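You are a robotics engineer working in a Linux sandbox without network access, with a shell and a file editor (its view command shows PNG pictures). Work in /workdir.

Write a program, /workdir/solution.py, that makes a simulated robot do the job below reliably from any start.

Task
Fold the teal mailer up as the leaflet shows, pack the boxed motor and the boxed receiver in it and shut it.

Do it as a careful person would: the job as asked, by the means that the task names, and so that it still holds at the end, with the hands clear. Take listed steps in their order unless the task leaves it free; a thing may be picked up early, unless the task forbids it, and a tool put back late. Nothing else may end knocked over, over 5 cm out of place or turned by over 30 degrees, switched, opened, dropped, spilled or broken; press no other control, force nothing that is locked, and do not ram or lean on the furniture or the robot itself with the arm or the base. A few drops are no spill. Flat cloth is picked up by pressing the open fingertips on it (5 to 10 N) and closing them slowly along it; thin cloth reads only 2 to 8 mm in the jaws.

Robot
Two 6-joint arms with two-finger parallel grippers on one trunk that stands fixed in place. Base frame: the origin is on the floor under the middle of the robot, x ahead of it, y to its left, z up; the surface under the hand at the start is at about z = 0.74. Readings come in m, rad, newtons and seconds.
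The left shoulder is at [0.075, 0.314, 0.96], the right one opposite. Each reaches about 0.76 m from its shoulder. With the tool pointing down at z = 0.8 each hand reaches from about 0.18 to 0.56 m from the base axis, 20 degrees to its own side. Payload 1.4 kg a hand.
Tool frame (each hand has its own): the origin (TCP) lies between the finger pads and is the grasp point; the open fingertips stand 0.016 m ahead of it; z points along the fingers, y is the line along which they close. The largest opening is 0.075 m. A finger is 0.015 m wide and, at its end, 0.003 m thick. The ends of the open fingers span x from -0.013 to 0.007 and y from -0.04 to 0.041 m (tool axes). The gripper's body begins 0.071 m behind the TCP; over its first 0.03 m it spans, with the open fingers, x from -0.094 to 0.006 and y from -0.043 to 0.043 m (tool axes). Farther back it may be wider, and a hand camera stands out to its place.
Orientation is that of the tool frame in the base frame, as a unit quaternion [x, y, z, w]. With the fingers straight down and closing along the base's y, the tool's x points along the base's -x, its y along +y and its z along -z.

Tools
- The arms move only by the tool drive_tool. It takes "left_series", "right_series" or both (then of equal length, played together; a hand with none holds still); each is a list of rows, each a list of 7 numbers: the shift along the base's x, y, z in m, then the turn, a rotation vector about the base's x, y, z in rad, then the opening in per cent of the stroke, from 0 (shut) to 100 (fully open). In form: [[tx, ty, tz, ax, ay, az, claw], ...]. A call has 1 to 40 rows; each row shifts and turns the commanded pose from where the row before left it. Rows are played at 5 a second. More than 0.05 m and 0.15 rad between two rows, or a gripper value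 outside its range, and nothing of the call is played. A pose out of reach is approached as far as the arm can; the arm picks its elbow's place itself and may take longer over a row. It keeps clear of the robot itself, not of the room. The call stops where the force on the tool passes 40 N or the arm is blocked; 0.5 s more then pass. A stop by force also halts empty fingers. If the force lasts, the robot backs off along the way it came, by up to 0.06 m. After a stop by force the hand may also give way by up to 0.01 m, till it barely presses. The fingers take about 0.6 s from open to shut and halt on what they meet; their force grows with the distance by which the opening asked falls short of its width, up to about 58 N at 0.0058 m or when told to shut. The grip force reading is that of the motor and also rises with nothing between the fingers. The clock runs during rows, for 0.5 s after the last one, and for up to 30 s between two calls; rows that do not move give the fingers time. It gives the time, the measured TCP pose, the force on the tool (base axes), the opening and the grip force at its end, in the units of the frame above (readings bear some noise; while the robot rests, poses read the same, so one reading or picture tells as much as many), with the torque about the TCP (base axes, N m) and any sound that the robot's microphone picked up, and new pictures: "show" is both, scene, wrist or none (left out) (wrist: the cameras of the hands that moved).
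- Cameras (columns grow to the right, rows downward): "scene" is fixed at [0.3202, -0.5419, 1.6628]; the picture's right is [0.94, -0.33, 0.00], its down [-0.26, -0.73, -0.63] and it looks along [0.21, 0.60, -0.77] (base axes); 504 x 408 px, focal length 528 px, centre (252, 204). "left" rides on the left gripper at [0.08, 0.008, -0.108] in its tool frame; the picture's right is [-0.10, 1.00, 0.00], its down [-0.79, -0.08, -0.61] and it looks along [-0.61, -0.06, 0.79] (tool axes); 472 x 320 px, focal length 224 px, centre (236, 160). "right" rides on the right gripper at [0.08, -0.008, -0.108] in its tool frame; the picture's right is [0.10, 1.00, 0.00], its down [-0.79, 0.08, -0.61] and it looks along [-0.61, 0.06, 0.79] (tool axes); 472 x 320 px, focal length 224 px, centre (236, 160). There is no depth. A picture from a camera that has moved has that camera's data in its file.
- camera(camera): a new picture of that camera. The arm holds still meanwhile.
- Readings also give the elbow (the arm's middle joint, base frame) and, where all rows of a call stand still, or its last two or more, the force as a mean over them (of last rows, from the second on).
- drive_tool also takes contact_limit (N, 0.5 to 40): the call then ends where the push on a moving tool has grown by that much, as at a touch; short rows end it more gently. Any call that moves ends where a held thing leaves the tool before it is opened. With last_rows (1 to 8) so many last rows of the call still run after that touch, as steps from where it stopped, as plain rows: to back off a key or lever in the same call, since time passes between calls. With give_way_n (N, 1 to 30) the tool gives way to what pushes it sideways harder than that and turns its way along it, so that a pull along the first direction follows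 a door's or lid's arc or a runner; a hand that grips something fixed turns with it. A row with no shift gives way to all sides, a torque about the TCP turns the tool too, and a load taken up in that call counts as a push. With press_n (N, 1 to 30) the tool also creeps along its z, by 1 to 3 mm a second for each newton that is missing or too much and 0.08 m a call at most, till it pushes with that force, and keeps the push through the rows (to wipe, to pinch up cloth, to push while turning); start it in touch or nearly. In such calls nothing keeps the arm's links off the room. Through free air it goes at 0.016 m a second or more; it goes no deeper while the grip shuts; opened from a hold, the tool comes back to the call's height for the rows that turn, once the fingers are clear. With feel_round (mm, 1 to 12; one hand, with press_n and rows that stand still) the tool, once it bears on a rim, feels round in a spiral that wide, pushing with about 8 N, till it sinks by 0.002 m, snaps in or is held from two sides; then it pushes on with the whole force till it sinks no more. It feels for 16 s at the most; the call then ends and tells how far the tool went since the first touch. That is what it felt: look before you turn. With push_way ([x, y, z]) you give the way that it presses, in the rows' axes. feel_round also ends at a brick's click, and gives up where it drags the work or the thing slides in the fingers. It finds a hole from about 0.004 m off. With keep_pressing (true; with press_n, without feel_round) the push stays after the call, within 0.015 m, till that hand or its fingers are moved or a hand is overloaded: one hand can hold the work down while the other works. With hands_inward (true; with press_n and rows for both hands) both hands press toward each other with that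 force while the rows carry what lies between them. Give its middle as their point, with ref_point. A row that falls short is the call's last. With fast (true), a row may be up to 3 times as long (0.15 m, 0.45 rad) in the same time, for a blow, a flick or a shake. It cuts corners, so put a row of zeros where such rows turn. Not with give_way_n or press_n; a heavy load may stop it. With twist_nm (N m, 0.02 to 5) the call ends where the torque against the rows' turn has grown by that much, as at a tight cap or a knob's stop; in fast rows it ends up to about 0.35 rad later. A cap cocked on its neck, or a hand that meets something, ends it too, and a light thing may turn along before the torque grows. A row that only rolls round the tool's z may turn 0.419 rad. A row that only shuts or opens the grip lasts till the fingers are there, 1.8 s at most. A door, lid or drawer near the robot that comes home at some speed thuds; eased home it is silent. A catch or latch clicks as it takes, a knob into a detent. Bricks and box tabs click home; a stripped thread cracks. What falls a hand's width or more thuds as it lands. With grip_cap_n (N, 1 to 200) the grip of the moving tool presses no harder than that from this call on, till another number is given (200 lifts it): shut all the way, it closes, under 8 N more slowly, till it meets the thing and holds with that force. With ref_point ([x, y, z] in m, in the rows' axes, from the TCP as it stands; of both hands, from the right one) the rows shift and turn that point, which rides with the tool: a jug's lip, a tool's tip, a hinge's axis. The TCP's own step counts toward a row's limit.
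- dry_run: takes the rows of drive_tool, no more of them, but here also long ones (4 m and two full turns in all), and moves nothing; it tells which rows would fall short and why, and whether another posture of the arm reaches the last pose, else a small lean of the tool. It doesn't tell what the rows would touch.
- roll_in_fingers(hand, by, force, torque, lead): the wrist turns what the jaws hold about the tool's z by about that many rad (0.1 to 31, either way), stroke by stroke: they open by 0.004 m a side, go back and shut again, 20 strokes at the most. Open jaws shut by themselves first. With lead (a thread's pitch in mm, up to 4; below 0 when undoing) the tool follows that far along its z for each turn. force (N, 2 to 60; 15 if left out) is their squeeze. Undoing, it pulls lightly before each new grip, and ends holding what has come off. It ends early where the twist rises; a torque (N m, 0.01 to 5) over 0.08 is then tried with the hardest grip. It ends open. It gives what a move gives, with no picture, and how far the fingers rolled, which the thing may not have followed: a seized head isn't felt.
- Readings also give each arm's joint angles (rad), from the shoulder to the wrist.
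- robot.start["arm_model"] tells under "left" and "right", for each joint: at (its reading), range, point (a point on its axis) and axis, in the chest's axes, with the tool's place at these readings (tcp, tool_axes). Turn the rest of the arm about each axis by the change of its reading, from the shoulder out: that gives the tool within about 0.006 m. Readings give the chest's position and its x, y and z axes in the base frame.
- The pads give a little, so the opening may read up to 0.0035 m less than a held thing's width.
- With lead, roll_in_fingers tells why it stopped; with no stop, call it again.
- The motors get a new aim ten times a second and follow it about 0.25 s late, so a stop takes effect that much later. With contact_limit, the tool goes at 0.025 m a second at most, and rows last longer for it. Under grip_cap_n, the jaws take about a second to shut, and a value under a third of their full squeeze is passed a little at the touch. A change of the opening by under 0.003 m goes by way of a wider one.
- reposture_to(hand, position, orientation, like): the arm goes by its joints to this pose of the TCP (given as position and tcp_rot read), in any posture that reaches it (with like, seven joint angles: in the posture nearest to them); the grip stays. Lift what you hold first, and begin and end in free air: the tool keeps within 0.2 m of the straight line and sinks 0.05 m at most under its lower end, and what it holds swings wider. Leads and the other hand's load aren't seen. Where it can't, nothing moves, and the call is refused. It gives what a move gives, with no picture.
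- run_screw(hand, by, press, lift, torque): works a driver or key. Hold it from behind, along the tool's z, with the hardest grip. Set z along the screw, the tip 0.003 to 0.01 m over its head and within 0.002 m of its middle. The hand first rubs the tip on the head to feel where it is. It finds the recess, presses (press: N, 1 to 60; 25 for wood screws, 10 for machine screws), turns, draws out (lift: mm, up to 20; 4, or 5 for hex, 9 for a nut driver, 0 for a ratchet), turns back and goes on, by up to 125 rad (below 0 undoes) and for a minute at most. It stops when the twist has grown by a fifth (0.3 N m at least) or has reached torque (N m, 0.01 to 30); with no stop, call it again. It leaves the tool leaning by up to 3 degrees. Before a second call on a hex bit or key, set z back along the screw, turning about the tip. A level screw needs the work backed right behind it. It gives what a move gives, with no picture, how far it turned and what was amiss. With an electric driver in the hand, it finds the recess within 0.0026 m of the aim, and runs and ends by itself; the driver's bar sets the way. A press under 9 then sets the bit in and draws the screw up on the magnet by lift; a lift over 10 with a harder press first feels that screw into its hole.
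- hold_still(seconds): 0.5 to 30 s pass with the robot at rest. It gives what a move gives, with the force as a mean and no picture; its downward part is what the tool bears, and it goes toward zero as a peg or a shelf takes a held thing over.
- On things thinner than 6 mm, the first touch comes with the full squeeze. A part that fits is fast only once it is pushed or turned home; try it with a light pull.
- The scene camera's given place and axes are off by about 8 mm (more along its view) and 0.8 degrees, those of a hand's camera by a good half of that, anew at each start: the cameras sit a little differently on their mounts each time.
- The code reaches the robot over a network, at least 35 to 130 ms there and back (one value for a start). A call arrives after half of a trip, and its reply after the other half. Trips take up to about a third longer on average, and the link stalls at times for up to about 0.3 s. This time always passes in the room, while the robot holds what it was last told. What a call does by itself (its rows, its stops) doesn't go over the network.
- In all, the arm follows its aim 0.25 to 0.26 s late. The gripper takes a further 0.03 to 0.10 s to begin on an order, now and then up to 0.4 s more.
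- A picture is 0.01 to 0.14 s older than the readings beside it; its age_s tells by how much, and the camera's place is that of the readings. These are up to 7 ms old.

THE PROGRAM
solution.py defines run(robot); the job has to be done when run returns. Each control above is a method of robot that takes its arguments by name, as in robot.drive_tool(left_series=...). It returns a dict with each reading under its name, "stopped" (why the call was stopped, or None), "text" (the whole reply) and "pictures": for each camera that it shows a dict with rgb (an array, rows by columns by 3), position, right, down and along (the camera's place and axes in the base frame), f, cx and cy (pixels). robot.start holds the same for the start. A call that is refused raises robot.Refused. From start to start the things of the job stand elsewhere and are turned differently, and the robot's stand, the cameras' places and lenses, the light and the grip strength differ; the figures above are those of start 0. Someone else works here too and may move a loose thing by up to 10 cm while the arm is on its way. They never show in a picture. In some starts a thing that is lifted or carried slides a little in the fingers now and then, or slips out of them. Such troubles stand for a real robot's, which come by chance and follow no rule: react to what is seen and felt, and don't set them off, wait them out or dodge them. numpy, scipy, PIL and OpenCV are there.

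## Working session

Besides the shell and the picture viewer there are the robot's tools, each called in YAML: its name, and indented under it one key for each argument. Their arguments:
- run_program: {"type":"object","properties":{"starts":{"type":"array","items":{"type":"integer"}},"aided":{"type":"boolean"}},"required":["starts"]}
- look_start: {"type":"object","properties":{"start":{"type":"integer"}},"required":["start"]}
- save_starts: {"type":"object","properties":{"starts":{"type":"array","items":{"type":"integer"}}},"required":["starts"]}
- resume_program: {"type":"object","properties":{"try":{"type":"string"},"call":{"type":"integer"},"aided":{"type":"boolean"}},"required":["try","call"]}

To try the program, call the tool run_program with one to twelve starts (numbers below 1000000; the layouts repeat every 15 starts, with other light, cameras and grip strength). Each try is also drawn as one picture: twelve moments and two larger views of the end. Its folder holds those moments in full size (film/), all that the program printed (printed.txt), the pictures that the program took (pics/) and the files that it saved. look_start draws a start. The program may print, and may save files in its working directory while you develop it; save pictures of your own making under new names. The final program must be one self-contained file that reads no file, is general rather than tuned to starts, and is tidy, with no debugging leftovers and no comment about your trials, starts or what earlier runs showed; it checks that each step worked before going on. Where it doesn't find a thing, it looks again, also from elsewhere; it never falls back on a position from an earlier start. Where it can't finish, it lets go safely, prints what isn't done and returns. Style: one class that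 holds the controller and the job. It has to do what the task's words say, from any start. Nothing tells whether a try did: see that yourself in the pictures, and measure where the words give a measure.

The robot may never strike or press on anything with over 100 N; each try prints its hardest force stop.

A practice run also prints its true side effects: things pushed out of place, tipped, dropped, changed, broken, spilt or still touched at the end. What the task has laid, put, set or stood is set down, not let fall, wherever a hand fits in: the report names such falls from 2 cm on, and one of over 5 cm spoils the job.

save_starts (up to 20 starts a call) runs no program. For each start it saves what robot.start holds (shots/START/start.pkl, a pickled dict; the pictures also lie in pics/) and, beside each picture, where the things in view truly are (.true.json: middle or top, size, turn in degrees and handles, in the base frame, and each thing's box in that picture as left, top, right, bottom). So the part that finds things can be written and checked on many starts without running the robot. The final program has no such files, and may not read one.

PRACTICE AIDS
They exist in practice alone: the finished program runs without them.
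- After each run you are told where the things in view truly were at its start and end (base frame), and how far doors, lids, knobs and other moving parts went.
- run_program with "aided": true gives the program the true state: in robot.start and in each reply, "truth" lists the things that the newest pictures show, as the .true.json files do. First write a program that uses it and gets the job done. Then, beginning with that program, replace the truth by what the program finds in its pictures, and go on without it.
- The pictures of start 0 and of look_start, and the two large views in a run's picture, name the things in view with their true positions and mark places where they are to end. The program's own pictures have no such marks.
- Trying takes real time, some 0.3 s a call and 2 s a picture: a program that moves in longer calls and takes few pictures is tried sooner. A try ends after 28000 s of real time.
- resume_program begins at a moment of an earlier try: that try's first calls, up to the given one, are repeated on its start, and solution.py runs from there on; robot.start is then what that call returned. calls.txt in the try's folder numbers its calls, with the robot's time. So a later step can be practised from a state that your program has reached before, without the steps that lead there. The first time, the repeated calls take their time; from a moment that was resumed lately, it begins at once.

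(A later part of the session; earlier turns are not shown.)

```bash
cd /workdir/src; cat 0_head.py 1_arm.py
```

```text
"""Fold a roll-end mailer, pack two boxed parts in it and shut it.

Lengths are in mm and forces in N. The mailer's frame has its origin under the middle of its
floor, x to the right-hand wall, y to the lid and z up. Moves are written for the right hand
(side +1) and mirrored for the left one (side -1). A tool pose is that of the fingertips.
"""
import re
from functools import partial
from types import SimpleNamespace

import cv2
import numpy as np
from scipy.ndimage import map_coordinates
from scipy.spatial.transform import Rotation

RIGHT, LEFT = 1, -1
HANDS = {RIGHT: 'right', LEFT: 'left'}
TABLE = 740.0
CARD = 3.0
TIP_AHEAD = 16.0
STROKE = 75.0
X, Y, Z = np.eye(3)
TCP = np.eye(4) - TIP_AHEAD * np.outer(np.eye(4)[2], np.eye(4)[3])
ROW_UNITS = np.array([1e3, 1e3, 1e3, 1, 1, 1])  # the robot takes rows to four decimals of m and rad

JOINTS = [0, 1, 3, 4, 5, 6]
STIFFNESS = np.array([80, 80, 80, 10, 10, 10]) * 1e3
FRICTION = np.array([4.5, 12, 9.5, 8, 7.5, 7]) * 1e-3
# Spread of the arm's errors: joint zeros, joint gains, sag, place of the base, camera mount.
ERROR_SPREAD = np.r_[[.05] * 6, [.015] * 6, .003, .003, .015, .015, [4] * 3, [.005] * 3,
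                     [5] * 3, [.01] * 3]
LINK_WEIGHTS = np.triu(np.tile([1.5, 1, .5, 1.2], (4, 1))) * 9.81e-3
USUAL_POSTURE = np.array([.4, .8, 1.3, .8, 1.57, 0])
# One finger's cross-sections: distance behind the tip, least x, thickness.
FINGER = np.array([(0, -7, 2.5), (21, -26, 8), (33, -40, 13), (45, -60, 22), (54, -82, 28),
                   (63, -100, 28), (72, -100, 28)])
FINGER_EDGES = np.array([(x, sign * np.interp(behind, FINGER[:, 0], FINGER[:, 2]), -behind)
                         for behind in range(55) for sign in (1, -1)
                         for x in np.linspace(np.interp(behind, FINGER[:, 0], FINGER[:, 1]), 6, 5)])
TIP_CORNER = np.array([5.5, 1.3, 0])

# The flat blank. Each panel: parent, direction away from its crease, place of the crease, outline.
BLANK = {
    'floor': (None, None, 0, [(-83.2, -44.5), (83.2, -44.5), (83.2, 44.5), (-83.2, 44.5)]),
    'front': ('floor', -Y, 44.5, [(80, -44.5), (-80, -44.5), (-80, -100.1), (-10.7, -100.1),
                                  (-7.6, -92.4), (0, -89.3), (7.6, -92.4), (10.7, -100.1),
                                  (80, -100.1)]),
    'back': ('floor', Y, 44.5, [(-80, 44.5), (80, 44.5), (80, 101.3), (-80, 101.3)]),
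    'lid': ('back', Y, 101.3, [(-72, 101.3), (72, 101.3), (72, 187.1), (-72, 187.1)]),
    'tuck': ('lid', Y, 187.1, [(-66.4, 187.1), (66.4, 187.1), (66.4, 220), (61.8, 229.2),
                               (52, 237.5), (-52, 237.5), (-61.8, 229.2), (-66.4, 220)]),
}
for _s in HANDS:
    for _name, _parent, _crease, _outline in [
        ('front ear', 'front', 80, [(80, -98.3), (95, -97.1), (119, -82.6), (119, -52),
                                    (115, -47.5), (80, -47.5)]),
        ('back ear', 'back', 80, [(80, 47.5), (115, 47.5), (119, 52), (119, 82.6), (95, 97.1),
                                  (80, 98.3)]),
        ('wing', 'lid', 72, [(72, 105), (78, 105.5), (88, 109.2), (98, 115.2), (109.2, 127),
                             (118.8, 141), (118.8, 164), (72, 179.3)]),
        ('outer', 'floor', 83.2, [(83.2, -45.6), (140.2, -45.6), (140.2, 45.6), (83.2, 45.6)]),
        ('top', ('outer', _s), 140.2, [(140.2, -41.6), (147.1, -41.3), (147.1, 41.3),
                                       (140.2, 41.6)]),
        ('inner', ('top', _s), 147.1, [(147.1, -41.3), (200, -38.7), (200, 38.7), (147.1, 41.3)]),
    ]:
        BLANK[_name, _s] = (_parent, _s * X, _crease, [(_s * x, y) for x, y in _outline[::_s]])
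PANELS = list(BLANK)
CREASE_MOMENT = 1.4  # N mm for each mm of a crease, once it yields
BLANK_MIDDLE = np.array([0, 45., 0])

# Places over the blank's middle, and attitudes, from which the hand cameras are calibrated.
FIRST_VIEWS = [((120, -90, 130), (20, 40, 25)), ((110, -60, 80), (15, 50, 0)), ((150, -50, 70), (45, 80, 5)),
               ((120, -120, 80), (35, 15, 55)), ((130, -40, 60), (25, 45, 30))]
CLOSE_VIEWS = [((100, -90, 90), (10, 40, 20)), ((170, -50, 45), (45, 90, 0)), ((120, -130, 50), (40, 5, 75)),
               ((90, 0, 60), (55, 85, 5)), ((90, -70, 45), (25, 20, -20)), ((110, -30, 130), (35, 50, 30)),
               ((200, -60, 60), (15, 60, 10))]


class Failed(Exception):
    """A step did not work."""


def frame(rotation=np.eye(3), place=(0, 0, 0)):
    result = np.eye(4)
    result[:3, :3], result[:3, 3] = rotation, place
    return result


def spin(vector):
    """Rotation matrix of a rotation vector."""
    return cv2.Rodrigues(np.asarray(vector, float))[0]


def turn(axis, degrees):
    return spin(np.asarray(axis) * np.radians(degrees))


def turn_between(start, end):
    """Rotation vector that takes one frame's axes to another's."""
    r = end[:3, :3] @ start[:3, :3].T
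    half = np.array([r[2, 1] - r[1, 2], r[0, 2] - r[2, 0], r[1, 0] - r[0, 1]]) / 2
    sine = np.sqrt(half @ half) + 1e-12
    return half * np.arctan2(sine, (r.trace() - 1) / 2) / sine


def cross(a, b):
    return a[..., [1, 2, 0]] * b[..., [2, 0, 1]] - a[..., [2, 0, 1]] * b[..., [1, 2, 0]]


def hinge(axis, point, radians):
    rotation = spin(axis * radians)
    return frame(rotation, point - rotation @ point)


def carry(pose, points):
    return np.asarray(points, float) @ pose[:3, :3].T + pose[:3, 3]


def nudge(pose, twist):
    """A pose shifted by twist[:3] and turned about its own origin by twist[3:]."""
    return frame(spin(twist[3:]) @ pose[:3, :3], pose[:3, 3] + twist[:3])


def twist_between(start, end):
    return np.concatenate([end[:3, 3] - start[:3, 3], turn_between(start, end)])


def attitude(tilt, heading, yaw, skew=0):
    """Axes of the right tool: its camera yawed from the front to the right, its tip tilted
    towards a heading (0 to the lid, 90 to the left), and a last turn about the closing line."""
    return (turn(turn(Z, heading) @ X, tilt) @ turn(Z, yaw + 90) @ np.diag([-1., 1, -1])
            @ turn(Y, skew))


def wrap(degrees, period=360):
    return (degrees + period / 2) % period - period / 2


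class MailerJob:
    """The controller of both arms, the cameras' model of the mailer, and the job's steps."""

    def __init__(self, robot):
        self.robot = robot
        self.reading = robot.start
        self.arms = {side: self.new_arm(side) for side in HANDS}
        self.scene_error = np.zeros(6)
        self.state = np.zeros(2 + len(PANELS))
        self.spread = np.diag(np.r_[400, 400, .01, [1e-6] * (len(PANELS) - 1)])
        self.sightings, self.blank_places, self.fingertips = [], [], {}
        self.clicked = False
        self.build_blank()

    # ---- The arms' geometry ----

    def new_arm(self, side):
        model = self.reading['arm_model'][HANDS[side]]
        chest = np.array(self.reading['chest position']) * 1e3
        axes = np.array(model['axis'])[JOINTS]
        tool = frame(Rotation.from_matrix(np.array(model['tool_axes']).T).as_matrix(),
                     np.array(model['tcp']) * 1e3 + chest) @ frame(place=TIP_AHEAD * Z)
        arm = SimpleNamespace(
            side=side, name=HANDS[side], zero=np.array(model['at'])[JOINTS], tool=tool,
            limits=np.array(model['range'])[JOINTS], axes=axes / np.linalg.norm(axes, axis=1)[:, None],
            points=np.array(model['point'])[JOINTS] * 1e3 + chest, errors=np.zeros(len(ERROR_SPREAD)),
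            local=np.zeros(6), way=np.zeros(6), force=np.zeros(3))
        arm.screws = np.array([(hinge(axis, point, np.pi / 2) - hinge(axis, point, -np.pi / 2)) / 2
                               for axis, point in zip(arm.axes, arm.points)])
        arm.opening = min(STROKE, self.reading[arm.name + '_gripper_width'] * 1e3)
        self.read_arm(arm)
        arm.aim, arm.wanted = arm.read, arm.joints
        arm.goal = self.true_pose(arm, arm.joints)
        arm.mount = np.linalg.inv(arm.read) @ self.given_camera(self.reading['pictures'][arm.name])
        return arm

    def read_arm(self, arm):
        reading = self.reading
        arm.read = frame(Rotation.from_quat(reading[arm.name + '_tcp_rot']).as_matrix(),
                         np.array(reading[arm.name + '_position']) * 1e3) @ frame(place=TIP_AHEAD * Z)
        arm.joints = self.solve(arm, arm.read, np.array(reading[arm.name + '_joint angles'])[JOINTS])[0]
        arm.width = reading[arm.name + '_gripper_width'] * 1e3

    @staticmethod
    def chain(arm, joints):
        """The ideal arm's tip pose, with a point on each joint's axis and those axes."""
        angles = (joints - arm.zero)[:, None, None]
        links = np.eye(4) + np.sin(angles) * arm.screws + (1 - np.cos(angles)) * (arm.screws @ arm.screws)
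        for index in range(1, 6):
            links[index] = links[index - 1] @ links[index]
        points = (links[:, :3, :3] @ arm.points[..., None])[..., 0] + links[:, :3, 3]
        return links[5] @ arm.tool, points, (links[:, :3, :3] @ arm.axes[..., None])[..., 0]

    def levers(self, arm, joints):
        """How the tip moves with each joint."""
        pose, points, axes = self.chain(arm, joints)
        return cross(axes, pose[:3, 3] - points)

    def solve(self, arm, target, joints):
        """The ideal arm's joint angles for a tip pose, and how far they fall short of it."""
        scale = np.r_[1, 1, 1, 200, 200, 200]
        for _ in range(50):
            pose, points, axes = self.chain(arm, joints)
            miss = twist_between(pose, target) * scale
            if np.linalg.norm(miss) < .01:
                break
            slope = np.hstack([cross(axes, pose[:3, 3] - points), 200 * axes]).T
            step = np.linalg.solve(slope.T @ slope + 10 * np.eye(6), slope.T @ miss)
            joints = joints + step * min(1, .4 / np.abs(step).max())
        return joints, np.linalg.norm(miss)

    def joint_errors(self, arm, joints, errors):
        """By how much the joints truly stand off their readings."""
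        pose, points, axes = self.chain(arm, joints)
        middles = np.vstack([(points[1:4] + points[2:5]) / 2, carry(pose, (-35, 0, -130))])
        levers = np.einsum('jk,jki->ji', LINK_WEIGHTS, middles - points[1:5, None])
        result = errors[:6] + errors[6:12] * (joints - USUAL_POSTURE)
        result[1:5] += errors[12:16] * cross(levers, axes[1:5])[:, 2]
        return result

    @staticmethod
    def base_error(errors):
        middle = frame(place=(400, 0, TABLE))
        return nudge(middle, errors[16:22]) @ np.linalg.inv(middle)

    def true_pose(self, arm, joints, errors=None):
        errors = arm.errors if errors is None else errors
        pose = self.chain(arm, joints + self.joint_errors(arm, joints, errors))[0]
        return nudge(self.base_error(errors) @ pose, arm.local)

    def joints_for(self, arm, pose, near):
        """The readings at which the tip truly has this pose."""
        ideal = np.linalg.inv(self.base_error(arm.errors)) @ nudge(pose, -arm.local)
        true, miss = self.solve(arm, ideal, near)
        joints = true - self.joint_errors(arm, true, arm.errors)
        joints = true - self.joint_errors(arm, joints, arm.errors)
        if miss > .5 or (joints < arm.limits[:, 0] + .03).any() or (joints > arm.limits[:, 1] - .03).any():
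            self.log('UNREACH', arm.name, carry(np.linalg.inv(self.mailer()), pose[:3, 3]), joints, miss)  #D
            raise Failed(f'the {arm.name} hand cannot reach its place')
        return joints

    def tip(self, side):
        """Where the fingertips are, in the mailer's frame as the right hand would have it."""
        arm = self.arms[side]
        place = self.true_pose(arm, arm.joints)[:3, 3]
        return carry(np.linalg.inv(self.mailer()), place) * (side, 1, 1)

    # ---- Motion ----

    def at(self, side, place, axes, opening=0, push=(0, 0, 0), origin=None):
        """A waypoint from its right-handed description in the mailer's (or another) frame."""
        origin = self.mailer() if origin is None else origin
        mirror = np.diag([side, 1., 1])
        pose = origin @ frame(mirror @ axes @ np.diag([1., side, 1]), mirror @ place)
        return SimpleNamespace(pose=pose, opening=opening, push=origin[:3, :3] @ mirror @ push)

    def plan(self, arm, waypoints, pace):
        """Rows through the waypoints that allow for the joints' friction and for the push."""
        steps, last = [], SimpleNamespace(pose=arm.goal, opening=arm.opening, push=arm.force)
        for number, point in enumerate(waypoints):
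            twist = twist_between(last.pose, point.pose)
            length = max(np.linalg.norm(twist[:3]) / pace, np.linalg.norm(twist[3:]) / min(.12, pace / 150),
                         np.linalg.norm(point.push - last.push) / 3, 1)
            shares = np.linspace(0, 1, int(np.ceil(length - .01)) + 1)[1:]
            if point is waypoints[-1] and np.linalg.norm(twist[:3]) / len(shares) > 8:
                shares = np.r_[shares[:-1], 1 - np.array([.4, .12, 0]) / len(shares)]
            steps += [(number, nudge(last.pose, twist * share), point.opening,
                       last.push + (point.push - last.push) * share) for share in shares]
            last = point
        after = SimpleNamespace(**vars(arm))
        rows, after.bound_for = [], []
        for number, pose, opening, push in steps:
            if pose[2, 3] < TABLE - 12:
                raise Failed('a move would go through the table')
            joints = self.joints_for(arm, pose, after.wanted)
            after.way = np.clip(after.way + (joints - after.wanted) / .002, -1, 1)
            lead = FRICTION * after.way + self.levers(arm, joints) @ push / STIFFNESS
            aim = self.chain(arm, joints + lead)[0]
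            after.rows = getattr(after, 'rows', [])[:len(rows)] + [(joints, joints + lead, opening)]  #D
            tcp = after.aim @ TCP
            twist = twist_between(tcp, aim @ TCP)
            parts = int(max(np.linalg.norm(twist[:3]) / 49, np.linalg.norm(twist[3:]) / .148)) + 1
            row = np.round(twist / ROW_UNITS / parts, 4)
            rows += [[*row, opening / STROKE * 100]] * parts
            after.bound_for += [number] * parts
            after.aim = nudge(tcp, row * ROW_UNITS * parts) @ np.linalg.inv(TCP)
            after.wanted, after.goal, after.opening, after.force = joints, pose, opening, push
        return rows, after

    def move(self, paths, pace=35, **options):
        """Take one or both hands through waypoints at `pace` mm a row."""
        plans = {side: self.plan(self.arms[side], path, pace) for side, path in paths.items()}
        count = max(len(rows) for rows, _ in plans.values())
        series = {}
        for side, (rows, after) in plans.items():
            rows += [[0] * 6 + rows[-1][6:]] * (count - len(rows))
            series[after.name + '_series'] = np.array(rows, float).tolist()
            vars(self.arms[side]).update(vars(after))
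        for first in range(0, count, 40):
            self.reading = self.robot.drive_tool(
                **{name: rows[first:first + 40] for name, rows in series.items()}, **options)
            self.calls += 1  #D
            for arm in self.arms.values():
                self.read_arm(arm)
            self.trace(paths)  #D
            self.clicked |= 'click' in self.reading['text']
            stopped = self.reading['stopped'] or ''
            if stopped or 'approached as far' in self.reading['text']:
                holding = {side: [SimpleNamespace(pose=arm.goal, opening=arm.opening, push=arm.force)]
                           for side, arm in self.arms.items() if arm.force.any()}
                for side in HANDS if stopped else paths:
                    self.start_afresh(self.arms[side])
                row = re.search(r'row (\d+)', self.reading['text'])
                if 'left the tool' not in stopped or not row:
                    raise Failed('an arm was stopped on its way')
                # Card that slips between the fingers ends a call too; the rest of the way still holds.
                done = first + int(row[1])
                rest = {side: path[self.arms[side].bound_for[:done][-1]:] for side, path in paths.items()}
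                return self.move({**holding, **rest}, pace, **options)

    def steer(self, side, path, pace=6):
        """Take a hand to one waypoint after another, making up for how far it missed the last."""
        arm, extra = self.arms[side], np.zeros(3)
        for point in path:
            self.move({side: [SimpleNamespace(**{**vars(point), 'pose': frame(place=extra) @ point.pose})]}, pace)
            extra = np.clip(extra + .7 * (point.pose - self.true_pose(arm, arm.joints))[:3, 3], -10, 10)
            if getattr(point, 'peek', None): self.log(point.peek, extra, self.peek(-side))  #D

    def wait(self, seconds):
        self.robot.hold_still(seconds=seconds)
        self.calls += 1  #D

    def start_afresh(self, arm):
        """After a stop the robot aims at where the hand is."""
        arm.aim, arm.wanted, arm.goal = arm.read, arm.joints, self.true_pose(arm, arm.joints)
        arm.way, arm.force = np.zeros(6), np.zeros(3)

    def felt(self, side):
        """The force that the tip exerts, from how far the joints trail their aims (base axes)."""
        arm = self.arms[side]
        trail = self.solve(arm, arm.aim, arm.joints)[0] - arm.joints - FRICTION * arm.way
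        return np.linalg.lstsq(self.levers(arm, arm.joints) / (STIFFNESS * FRICTION)[:, None],
                               trail / FRICTION, rcond=None)[0]

    def here(self, side, shift=(0, 0, 0), opening=None):
        """The hand's present goal as a waypoint, shifted along the base's axes."""
        arm = self.arms[side]
        return SimpleNamespace(pose=frame(place=shift) @ arm.goal, push=np.zeros(3),
                               opening=arm.opening if opening is None else opening)
```

```bash
cd /workdir/src; cat 2_see.py 3_cal.py 4_lay.py
```

```text
    # ---- The mailer's model ----

    def build_blank(self):
        """A map of the flat blank's panels, and points along their edges."""
        self.panel_map = np.zeros((720, 840), np.uint8)
        points, normals, owners = [], [], []
        for index, (_, _, _, outline) in enumerate(BLANK.values()):
            outline = np.array(outline, float)
            cv2.fillPoly(self.panel_map, [np.int32(((outline + (210, 110)) * 2 - .5) * 8)], index + 1, shift=3)
            for start, end in zip(outline, np.roll(outline, -1, 0)):
                length = np.linalg.norm(end - start)
                count = int(length / 4)
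                points += [start + (end - start) * (k + .5) / count for k in range(count)]
                normals += [np.array([end[1] - start[1], start[0] - end[0], 0]) / length] * count
                owners += [index] * count
        self.edge_points, self.edge_normals, self.edge_owners = map(np.array, (points, normals, owners))
        self.edge_is_cut = self.panel_at(self.edge_points + self.edge_normals[:, :2]) == 0
        self.rides_on = np.eye(len(PANELS), dtype=bool)
        for index, (parent, *_) in enumerate(BLANK.values()):
            if parent:
                self.rides_on[index] |= self.rides_on[PANELS.index(parent)]

    def panel_at(self, points):
        cells = np.clip((points + (210, 110)) * 2, 0, (839, 719)).astype(int)
        return self.panel_map[cells[..., 1], cells[..., 0]]

    def mailer(self, state=None):
        """The state holds the mailer's x, y and yaw, then the angle of each crease."""
        x, y, yaw = (self.state if state is None else state)[:3]
        return frame(spin(Z * yaw), (x, y, TABLE))

    def angle(self, panel):
        return np.degrees(self.state[2 + PANELS.index(panel)])

    def expect(self, panel, degrees, doubt):
        """Note where a crease should now stand, give or take `doubt` degrees."""
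        index = 2 + PANELS.index(panel)
        self.state[index] = np.radians(degrees)
        self.spread[index], self.spread[:, index] = 0, 0
        self.spread[index, index] = np.radians(doubt) ** 2

    def panel_frames(self, state):
        """For each panel: where its flat coordinates lie, its crease's axis and a point on that."""
        frames, axes, pivots = [self.mailer(state)], [Z], [self.mailer(state)[:3, 3]]
        for (parent, away, crease, _), angle in zip(list(BLANK.values())[1:], state[3:]):
            held_by, axis, pivot = frames[PANELS.index(parent)], cross(away, Z), away * crease + Z * CARD / 2
            frames.append(held_by @ hinge(axis, pivot, angle))
            axes.append(held_by[:3, :3] @ axis)
            pivots.append(carry(held_by, pivot))
        return np.array(frames), np.array(axes), np.array(pivots)

    def depths(self, frames, eye, targets):
        """Where the rays from the eye meet each panel, as a share of the way to their targets."""
        result = np.full((len(frames), len(targets)), np.inf)
        for index, pose in enumerate(frames):
            start, rays = (eye - pose[:3, 3]) @ pose[:3, :3], (targets - eye) @ pose[:3, :3]
            for face in (0, CARD):
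                share = (face - start[2]) / np.where(np.abs(rays[:, 2]) < 1e-6, 1e-6, rays[:, 2])
                hit = (share > 0) & (self.panel_at(start[:2] + rays[:, :2] * share[:, None]) == index + 1)
                result[index, hit] = np.minimum(result[index, hit], share[hit])
        return result

    # ---- Pictures ----

    @staticmethod
    def given_camera(picture):
        axes = np.array([picture[key] for key in ('right', 'down', 'along')]).T
        return frame(Rotation.from_matrix(axes).as_matrix(), np.array(picture['position']) * 1e3)

    def wrist_camera(self, arm, tip, errors):
        return tip @ nudge(arm.mount, errors[22:])

    def take(self, side):
        """A view from a hand's camera, or with side 0 from the scene camera."""
        name = HANDS.get(side, 'scene')
        reply = self.robot.camera(camera=name)
        picture = reply['pictures'][name]
        self.calls += 1  #D
        self.keep_truth(reply)  #D
        rgb = picture['rgb'].astype(np.float32)
        red, green, blue = np.moveaxis(rgb, 2, 0)
        teal = (np.clip(((green - red) / (green + red + 10) - .06) / .14, 0, 1)
                * np.clip((.14 - np.abs((blue - green) / (blue + green + 10) + .01)) / .04, 0, 1))
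        view = SimpleNamespace(side=side, rgb=rgb, teal=teal, tint=green - red, focal=picture['f'],
                               centre=np.array([picture['cx'], picture['cy']]) - .5)
        if side:
            arm = self.arms[side]
            arm.local = np.zeros(6)
            tip = self.true_pose(arm, arm.joints)
            view.joints, view.pivot = arm.joints, tip[:3, 3]
            view.camera, view.doubt = self.wrist_camera(arm, tip, arm.errors), np.r_[[1.2] * 3, [.004] * 3]
        else:
            given = self.given_camera(picture)
            view.pivot = given[:3, 3]
            view.camera, view.doubt = nudge(given, self.scene_error), np.r_[[1] * 3, [.001] * 3]
        view.twist = np.zeros(6)
        view.hidden = self.robot_mask(view)
        return view

    @staticmethod
    def camera_of(view):
        pivot = frame(place=view.pivot)
        return nudge(pivot, view.twist) @ np.linalg.inv(pivot) @ view.camera

    def project(self, view, points):
        local = carry(np.linalg.inv(self.camera_of(view)), points)
        return view.centre + view.focal * local[..., :2] / np.maximum(local[..., 2:], 5)

    def on_level(self, view, pixels, height):
        """The points at a height over the table that these pixels show."""
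        camera = self.camera_of(view)
        rays = np.c_[(pixels - view.centre) / view.focal, np.ones(len(pixels))] @ camera[:3, :3].T
        return camera[:3, 3] + rays * ((TABLE + height - camera[2, 3]) / np.minimum(rays[:, 2], -1e-3))[:, None]

    @staticmethod
    def hand_shape(width):
        """Convex pieces of a hand, by their corners in the tip's frame."""
        def block(*spans):
            return np.stack(np.meshgrid(*spans), -1).reshape(-1, 3)
        pieces = [block((-102, 7), (-47, 47), (-102, -76)), block((-74, -14), (-30, 30), (-215, -100)),
                  block((-100, 7), (-28 - width / 2, 28 + width / 2), (-80, -72))]
        for sign in (1, -1):
            cuts = [block((least, 6), sign * (width / 2 + np.array([0, thick])), [-behind])
                    for behind, least, thick in FINGER]
            pieces += [np.vstack(pair) for pair in zip(cuts, cuts[1:])]
        return pieces + [block((-15, 75), (-13, 13), (-144, -134)), block((72, 106), (-20, 20), (-152, -120))]

    def robot_mask(self, view):
        """The part of a picture that the robot may cover."""
        mask = np.zeros(view.teal.shape, np.uint8)
        cube = np.stack(np.meshgrid(*[(-1, 1)] * 3), -1).reshape(-1, 3)
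        to_camera = np.linalg.inv(view.camera)
        for side, arm in self.arms.items():
            tip = self.true_pose(arm, arm.joints)
            pieces = [carry(tip, piece) for piece in self.hand_shape(arm.width)]
            if side == view.side:
                pieces = pieces[:-2]
            else:
                points = self.chain(arm, arm.joints)[1]
                pieces += [np.vstack([a + 36 * cube, b + 36 * cube]) for a, b in zip(points, points[1:])]
            for piece in pieces:
                piece = piece[carry(to_camera, piece)[:, 2] > 10]
                if len(piece) > 2:
                    pixels = np.clip(self.project(view, piece), -3000, 3000).astype(np.int32)
                    cv2.fillConvexPoly(mask, cv2.convexHull(pixels), 1)
        return cv2.dilate(mask, np.ones((7, 7), np.uint8))

    @staticmethod
    def sample(image, pixels, outside=0):
        return map_coordinates(image, [pixels[..., 1], pixels[..., 0]], order=1, cval=outside)

    def visible_edges(self, view, state):
        """The edge points that should show in a view as a step from teal to another colour."""
        frames, axes, pivots = self.panel_frames(state)
        eye = self.camera_of(view)[:3, 3]
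        poses = frames[self.edge_owners]
        upper = np.einsum('ni,ni->n', eye - poses[:, :3, 3], poses[:, :3, 2]) > CARD / 2
        points = np.einsum('nij,nj->ni', poses[:, :3, :3], np.c_[self.edge_points, CARD * upper]) + poses[:, :3, 3]
        normals = np.einsum('nij,nj->ni', poses[:, :3, :3], self.edge_normals)
        pixels = self.project(view, points)
        keep = np.flatnonzero(self.sample(view.hidden, pixels, 1) == 0)
        points, normals, pixels, faces = points[keep], normals[keep], pixels[keep], poses[keep, :3, 2]
        along = self.project(view, points + cross(faces, normals)) - pixels
        across = along[:, ::-1] * (1, -1) / np.maximum(np.linalg.norm(along, axis=1), 1e-6)[:, None]
        zoom = np.einsum('ni,ni->n', self.project(view, points + normals) - pixels, across)
        across *= np.sign(zoom)[:, None]
        back = points + faces * np.where(upper[keep], -CARD, CARD)[:, None]
        rim = np.einsum('ni,ni->n', self.project(view, back) - pixels, across)
        distance = np.linalg.norm(points - eye, axis=1)
        camera = self.camera_of(view)
        outward = across @ camera[:3, :2].T * (distance / view.focal)[:, None]
        inside, outside = np.split(self.depths(frames, eye, np.vstack(
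            [points - 1.5 * outward, points + (2 + np.maximum(rim, 0))[:, None] * outward])), 2, axis=1)
        owners = self.edge_owners[keep]
        own = inside[owners, np.arange(len(keep))]
        cut = self.edge_is_cut[keep]
        usable = (np.isfinite(own) & (inside.min(0) > own - 1 / distance) & (np.abs(zoom) > .1)
                  & np.where(cut, (rim > 1.2) & (outside.min(0) > 1) | np.isinf(outside.min(0)),
                             (rim < 0) & np.isinf(outside.min(0))))
        return SimpleNamespace(points=points[usable], pixels=pixels[usable], across=across[usable],
                               owners=owners[usable], axes=axes, pivots=pivots)

    def find_steps(self, view, edges, reach):
        """For each edge point, how far off the nearest clear step lies and how clear it is."""
        span = int(min(30, 2.5 * reach.max() + 2))
        offsets = np.arange(-span - 2, span + 2.1, .5)
        line = edges.pixels[:, None] + edges.across[:, None] * offsets[:, None]
        teal, tint = self.sample(view.teal, line, np.nan), self.sample(view.tint, line)
        teal[self.sample(view.hidden, line) > 0] = np.nan
        step = np.nan_to_num(np.minimum(teal[:, :-8], teal[:, 1:-7] + .3) - np.minimum(teal[:, 6:-2], teal[:, 8:]))
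        step *= np.clip((tint[:, 3:-5] - tint[:, 5:-3]) / (.25 * np.abs(tint[:, :-8]) + 3), 0, 2) / 4 + .5
        rows = np.arange(len(step))
        best = np.argmax(step * np.exp(-.5 * (offsets[4:-4] / (1.5 * reach[:, None] + 1.5)) ** 2), axis=1)
        window = np.minimum.accumulate(tint[rows[:, None], best[:, None] + np.arange(9)][:, 1:], axis=1)
        share = (window - window[:, -1:]) / (window[:, :1] - window[:, -1:] + 1e-3)
        return offsets[best] + .25 + share.sum(1) / 2, np.clip((step[rows, best] - .2) / .4, 0, 1)

    def edge_slopes(self, view, edges):
        """How each edge point moves across its edge with the state and with the camera."""
        camera = self.camera_of(view)
        local = carry(np.linalg.inv(camera), edges.points)
        pull = np.c_[edges.across, -np.einsum('ni,ni->n', edges.across, local[:, :2]) / local[:, 2]]
        pull = pull * (view.focal / local[:, 2:]) @ camera[:3, :3].T
        swing = cross(edges.axes, edges.points[:, None] - edges.pivots)
        by_state = np.c_[pull[:, :2], np.einsum('nki,ni->nk', swing, pull) * self.rides_on[edges.owners]]
        return by_state, -np.c_[pull, cross(edges.points - view.pivot, pull)]

    def fit(self, views, state, spread, start=None, widths=(12, 8, 5, 3, 2, 1.2, .8, .8)):
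        """Fit the model's edges to the views. Gives the state, its spread and the share of edges found."""
        size = len(state)
        prior = np.diag(np.r_[np.zeros(size), np.concatenate([view.doubt ** 2 for view in views])])
        prior[:size, :size] = spread
        mean = np.r_[state, np.zeros(6 * len(views))]
        guess = np.r_[state if start is None else start, np.concatenate([view.twist for view in views])]
        for width in widths:
            matrix = np.linalg.inv(prior)
            vector = matrix @ (mean - guess)
            found, sought = np.zeros((2, len(PANELS)))
            for number, view in enumerate(views):
                edges = view.edges = self.visible_edges(view, guess[:size])
                if not len(edges.points):
                    continue
                slopes = np.zeros((len(edges.points), len(guess)))
                slopes[:, :size], slopes[:, size + 6 * number:][:, :6] = self.edge_slopes(view, edges)
                reach = np.clip(np.sqrt(np.einsum('ni,ij,nj->n', slopes, prior, slopes)), .8, width)
                misses, clear = self.find_steps(view, edges, reach)
                weights = clear / (1 + (misses / reach) ** 2) ** 2 / (reach + .4) ** 2
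                matrix += slopes.T @ (slopes * weights[:, None])
                vector += slopes.T @ (weights * misses)
                view.hits = (clear > .3) & (np.abs(misses) < 1.5)
                found += np.bincount(edges.owners, view.hits, len(PANELS))
                sought += np.bincount(edges.owners, minlength=len(PANELS))
            guess = guess + np.linalg.solve(matrix, vector)
            for view, twist in zip(views, guess[size:].reshape(-1, 6)):
                view.twist = twist
        return SimpleNamespace(state=guess[:size], spread=np.linalg.inv(matrix)[:size, :size], found=found,
                               sought=sought, share=found.sum() / max(sought.sum(), 30),
                               certainty=matrix[size:, size:])

    def silhouette(self, view, state):
        mask = np.zeros(view.teal.shape, np.uint8)
        to_camera = np.linalg.inv(self.camera_of(view))
        for pose, (*_, outline) in zip(self.panel_frames(state)[0], BLANK.values()):
            points = carry(pose, np.c_[outline, np.full(len(outline), CARD / 2)])
            points = points[carry(to_camera, points)[:, 2] > 10]
            if len(points) > 2:
                cv2.fillPoly(mask, [np.int32(np.clip(self.project(view, points), -3000, 3000) * 8)], 1, shift=3)
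        return mask

    def from_above(self, view, image, middle, half, cell):
        """An image redrawn as a map of the table about `middle`, rows along x and columns along y."""
        ticks = np.arange(-half, half + 1, cell)
        grid = np.stack(np.meshgrid(middle[0] + ticks, middle[1] + ticks, [TABLE + CARD], indexing='ij'), -1)
        pixels = self.project(view, grid[:, :, 0]).astype(np.float32)
        return cv2.remap(image.astype(np.float32), pixels[..., 0], pixels[..., 1], cv2.INTER_LINEAR)

    def search(self, views, state, half, yaws):
        """The state with the place and yaw at which the mailer best covers the teal in the views."""
        cell, size = 4, 252
        maps = [self.from_above(view, (2 * view.teal - 1) * (1 - view.hidden), state, half + size, cell)
                for view in views]
        best = (-np.inf, state)
        for yaw in yaws:
            trial = np.r_[state[:2], state[2] + np.radians(yaw), state[3:]]
            score = 0
            for view, evidence in zip(views, maps):
                if state[3:].any():
                    shape = self.from_above(view, self.silhouette(view, trial), state, size, cell)
                else:
                    ticks = np.arange(-size, size + 1, cell)
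                    flat = np.stack(np.meshgrid(ticks, ticks, indexing='ij'), -1) @ spin(Z * trial[2])[:2, :2]
                    shape = np.float32(self.panel_at(flat) > 0)
                score = score + cv2.matchTemplate(evidence, shape, cv2.TM_CCORR)
            trial[:2] += np.array(np.unravel_index(np.argmax(score), score.shape)) * cell - half
            best = max(best, (score.max(), trial), key=lambda pair: pair[0])
        return best[1]

    def look(self, *sides, shift=4):
        """Update the mailer's model from these cameras; it may have slid by `shift` mm."""
        since = self.calls  #D
        views = [self.take(side) for side in sides]
        spread = self.spread + np.diag(np.r_[shift, shift, shift / 150, [.01] * (len(PANELS) - 1)] ** 2)
        start = self.state.copy()
        true = self.true_angles(since)  #D
        self.save_look(views, spread, true)  #D
        for p, a in true.items(): start[2 + PANELS.index(p)] = np.radians(a)  #D
        self.state = start  #D
        fit = self.fit(views, self.state, spread, start)
        self.report(views, fit, true)  #D
        assert fit.share > .4  #D
        if fit.share > .6:
            self.state, self.spread = fit.state, fit.spread
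            for view in views:
                if view.side:
                    self.arms[view.side].local = view.twist
        for arm in self.arms.values():
            arm.goal = self.true_pose(arm, arm.wanted)

    # ---- Learning the arms' and cameras' errors from the flat blank ----

    def sight(self, view, rough):
        """Place a hand's camera against the flat blank, for the calibration."""
        view.doubt = np.r_[[15] * 3, [.05] * 3] if rough else np.r_[[5] * 3, [.02] * 3]
        still = np.eye(len(self.state)) * 1e-10
        state = self.search([view], self.state, 60, range(-9, 10, 3)) if rough else self.state
        fit = self.fit([view], state, still, widths=(16, 12, 8, 8, 5, 5, 3, 2, 1.2, .8, .8))
        self.log('sight', view.side, fit.share, fit.sought.sum(), view.twist[:3], view.twist[3:] * 1e3)  #D
        if fit.share > .75 and fit.found.sum() > 70:
            noise = np.linalg.inv(fit.certainty) + np.diag(np.r_[[.7] * 3, [.0025] * 3] ** 2)
            self.sightings[-1].append((view.side, view.joints, np.linalg.cholesky(np.linalg.inv(noise)).T,
                                       np.linalg.inv(self.mailer(state)) @ self.camera_of(view)))

    def tip_corners(self, width):
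        return np.array([(TIP_CORNER + Y * width / 2) * (1, sign, 1) for sign in (1, -1)])

    def find_fingertips(self, side, views):
        """The pixels of both open fingertips, in what the views of a hand have in common."""
        arm, view = self.arms[side], views[0]
        colours = np.array([each.rgb[..., ::2] - each.rgb[..., 1:2] for each in views])
        colourful = np.median(np.linalg.norm(colours, axis=3), axis=0)
        local = carry(np.linalg.inv(arm.mount), self.tip_corners(arm.width))
        found = []
        for guess in view.centre + view.focal * local[:, :2] / local[:, 2:]:
            corner = np.int32(guess) - (30, 30)
            patch = cv2.resize(colourful[corner[1]:, corner[0]:][:70, :60], None, fx=4, fy=4)
            grey = np.uint8(patch < (np.percentile(patch, 3) + np.percentile(patch, 60)) / 2)
            _, labels, stats, _ = cv2.connectedComponentsWithStats(cv2.morphologyEx(grey, cv2.MORPH_OPEN, np.ones((3, 3))))
            if len(stats) < 2:
                return None
            rows, columns = np.nonzero(labels == 1 + np.argmax(stats[1:, cv2.CC_STAT_AREA]))
            found.append(corner + np.array([columns[rows < rows.min() + 8].mean() + .5, rows.min()]) / 4 - .5)
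        found = np.array(found)
        self.log('tips', side, found.ravel())  #D
        return (found - view.centre) / view.focal, arm.width

    def solve_errors(self):
        """The arms' errors, and the blank's places, that explain all sightings best."""
        def sighting(side, joints, weight, camera, values):
            arm, errors = self.arms[side], values[:count]
            seen = self.mailer(values[count:]) @ camera @ np.linalg.inv(self.wrist_camera(arm, np.eye(4), errors))
            return weight @ twist_between(self.true_pose(arm, joints, errors), seen)

        def fingertips(side, rays, width, errors):
            camera = self.wrist_camera(self.arms[side], np.eye(4), errors)
            local = carry(np.linalg.inv(camera), self.tip_corners(width))
            return (local[:, :2] / local[:, 2:] - rays).ravel() / .0015

        count = len(ERROR_SPREAD)
        own = {RIGHT: np.arange(count), LEFT: count + np.arange(count)}
        terms = [(partial(fingertips, side, *seen), own[side]) for side, seen in self.fingertips.items() if seen]
        for place, sightings in enumerate(self.sightings):
            terms += [(partial(sighting, *seen), np.r_[own[seen[0]], 2 * count + 3 * place + np.arange(3)])
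                      for seen in sightings]
        values = np.concatenate([self.arms[RIGHT].errors, self.arms[LEFT].errors] + self.blank_places)
        mean = np.r_[np.zeros(2 * count), values[2 * count:]]
        spread = np.r_[ERROR_SPREAD, ERROR_SPREAD, [30, 30, .1] * len(self.sightings)]
        for tolerance in (1e3, 30, 6, 6):
            matrix, vector = np.eye(len(values)), (mean - values) / spread
            allm = []  #D
            for term, used in terms:
                misfit = term(values[used])
                slopes = np.array([term(values[used] + step) - misfit for step in np.diag(spread[used] * 1e-3)]) * 1e3
                weight = 1 / (1 + misfit @ misfit / tolerance ** 2)
                matrix[np.ix_(used, used)] += weight * slopes @ slopes.T
                vector[used] -= weight * slopes @ misfit
                allm.append(np.linalg.norm(misfit))  #D
            values = values + spread * np.linalg.solve(matrix, vector)
        for side, arm in self.arms.items():
            arm.errors = values[own[side]]
            arm.goal = self.true_pose(arm, arm.wanted)
        self.blank_places = list(values[2 * count:].reshape(-1, 3))
        self.state[:3] = self.blank_places[-1]
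        self.log('solved', np.percentile(allm, [50, 90, 100]), np.sqrt(np.mean((values / spread)[:2 * count] ** 2)), self.state[:2], np.degrees(self.state[2]))  #D

    def square_frame(self, place):
        """A frame on the table that lies as the mailer's does when its lid is farthest from the robot."""
        return self.mailer(np.r_[place[:2], -np.pi / 2])

    def reachable(self, side, point):
        try:
            return self.joints_for(self.arms[side], point.pose, USUAL_POSTURE)[2] < 2.65
        except Failed:
            return False

    def calibrate(self, viewpoints):
        """Look at the flat blank from several places and learn where hands and cameras truly are."""
        origin = self.square_frame(carry(self.mailer(), BLANK_MIDDLE))
        self.sightings.append([])
        self.blank_places.append(self.state[:3].copy())
        views = {side: [] for side in HANDS}
        for number, (place, angles) in enumerate(viewpoints):
            points = {side: self.at(side, place, attitude(*angles), STROKE, origin=origin) for side in HANDS}
            points = {side: [point] for side, point in points.items() if self.reachable(side, point)}
            if points:
                self.move(points)
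            for side in points:
                views[side].append(self.take(side))
                self.sight(views[side][-1], rough=len(views[side]) < 3)
            if number < 2:
                self.solve_errors()
        for side in HANDS:
            if len(views[side]) > 2 and not self.fingertips.get(side):
                self.fingertips[side] = self.find_fingertips(side, views[side])
        self.solve_errors()
        if min(sum(seen[0] == side for seen in self.sightings[-1]) for side in HANDS) < 2:
            raise Failed('the hand cameras did not find the blank')
        view = self.take(0)
        view.doubt = np.r_[[12] * 3, [.015] * 3]
        if self.fit([view], self.state, np.eye(len(self.state)) * 1e-10).share > .6:
            self.scene_error = self.scene_error + view.twist
        self.log('scene', self.scene_error[:3], self.scene_error[3:] * 1e3)  #D

    # ---- Laying things out ----

    def find_blank(self):
        origin = self.square_frame((300, 0))
        self.move({side: [self.at(side, (200, 0, 200), attitude(10, 30, 30), STROKE, origin=origin)] for side in HANDS})
        views = [self.take(side) for side in (0, RIGHT, LEFT)]
        self.state[:3] = 450, 0, 0
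        self.state = self.search(views, self.state, 280, range(0, 360, 6))
        self.log('found', self.state[:2], np.degrees(self.state[2]))  #D

    def drag_blank(self, target):
        """Slide the flat blank under both hands' fingertips until it lies square at the target."""
        final = carry(self.square_frame(target), BLANK_MIDDLE)
        for _ in range(9):
            middle = carry(self.mailer(), BLANK_MIDDLE)
            swing = wrap(-90 - np.degrees(self.state[2]))
            if abs(swing) < 3 and np.linalg.norm(final - middle) < 9:
                return
            swing = np.clip(swing, -60, 60)

            def stroke(side, share, height, push=(0, 0, 0)):
                place = turn(Z, side * swing * (share - .5)) @ (62, 0, height)
                return self.at(side, place, attitude(28, 65, 5), push=push,
                               origin=self.square_frame(middle + (final - middle) * share))

            def pressed(side, share, drag):
                point = stroke(side, share, CARD, (0, 0, -4))
                way = stroke(side, share + .01, CARD).pose[:3, 3] - point.pose[:3, 3]
                point.push = point.push + drag * way / (np.linalg.norm(way) + .01)
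                return point

            self.move({side: [stroke(side, 0, 45), stroke(side, 0, 12)] for side in HANDS})
            self.move({side: [stroke(side, 0, CARD), pressed(side, 0, 0)] for side in HANDS}, 4)
            self.move({side: [pressed(side, share, 2.5) for share in np.linspace(0, 1, 9)] for side in HANDS}, 8)
            self.move({side: [stroke(side, 1, CARD), stroke(side, 1, 15)] for side in HANDS}, 6)
            origin = self.square_frame(final)
            self.move({side: [self.at(side, (100, -70, 90), attitude(15, 40, 20), origin=origin)] for side in HANDS})
            self.state[2] += np.radians(swing)
            self.state[:2] += (final - carry(self.mailer(), BLANK_MIDDLE))[:2]
            self.look(RIGHT, LEFT, shift=15)
        raise Failed('the blank does not follow the fingertips')
```

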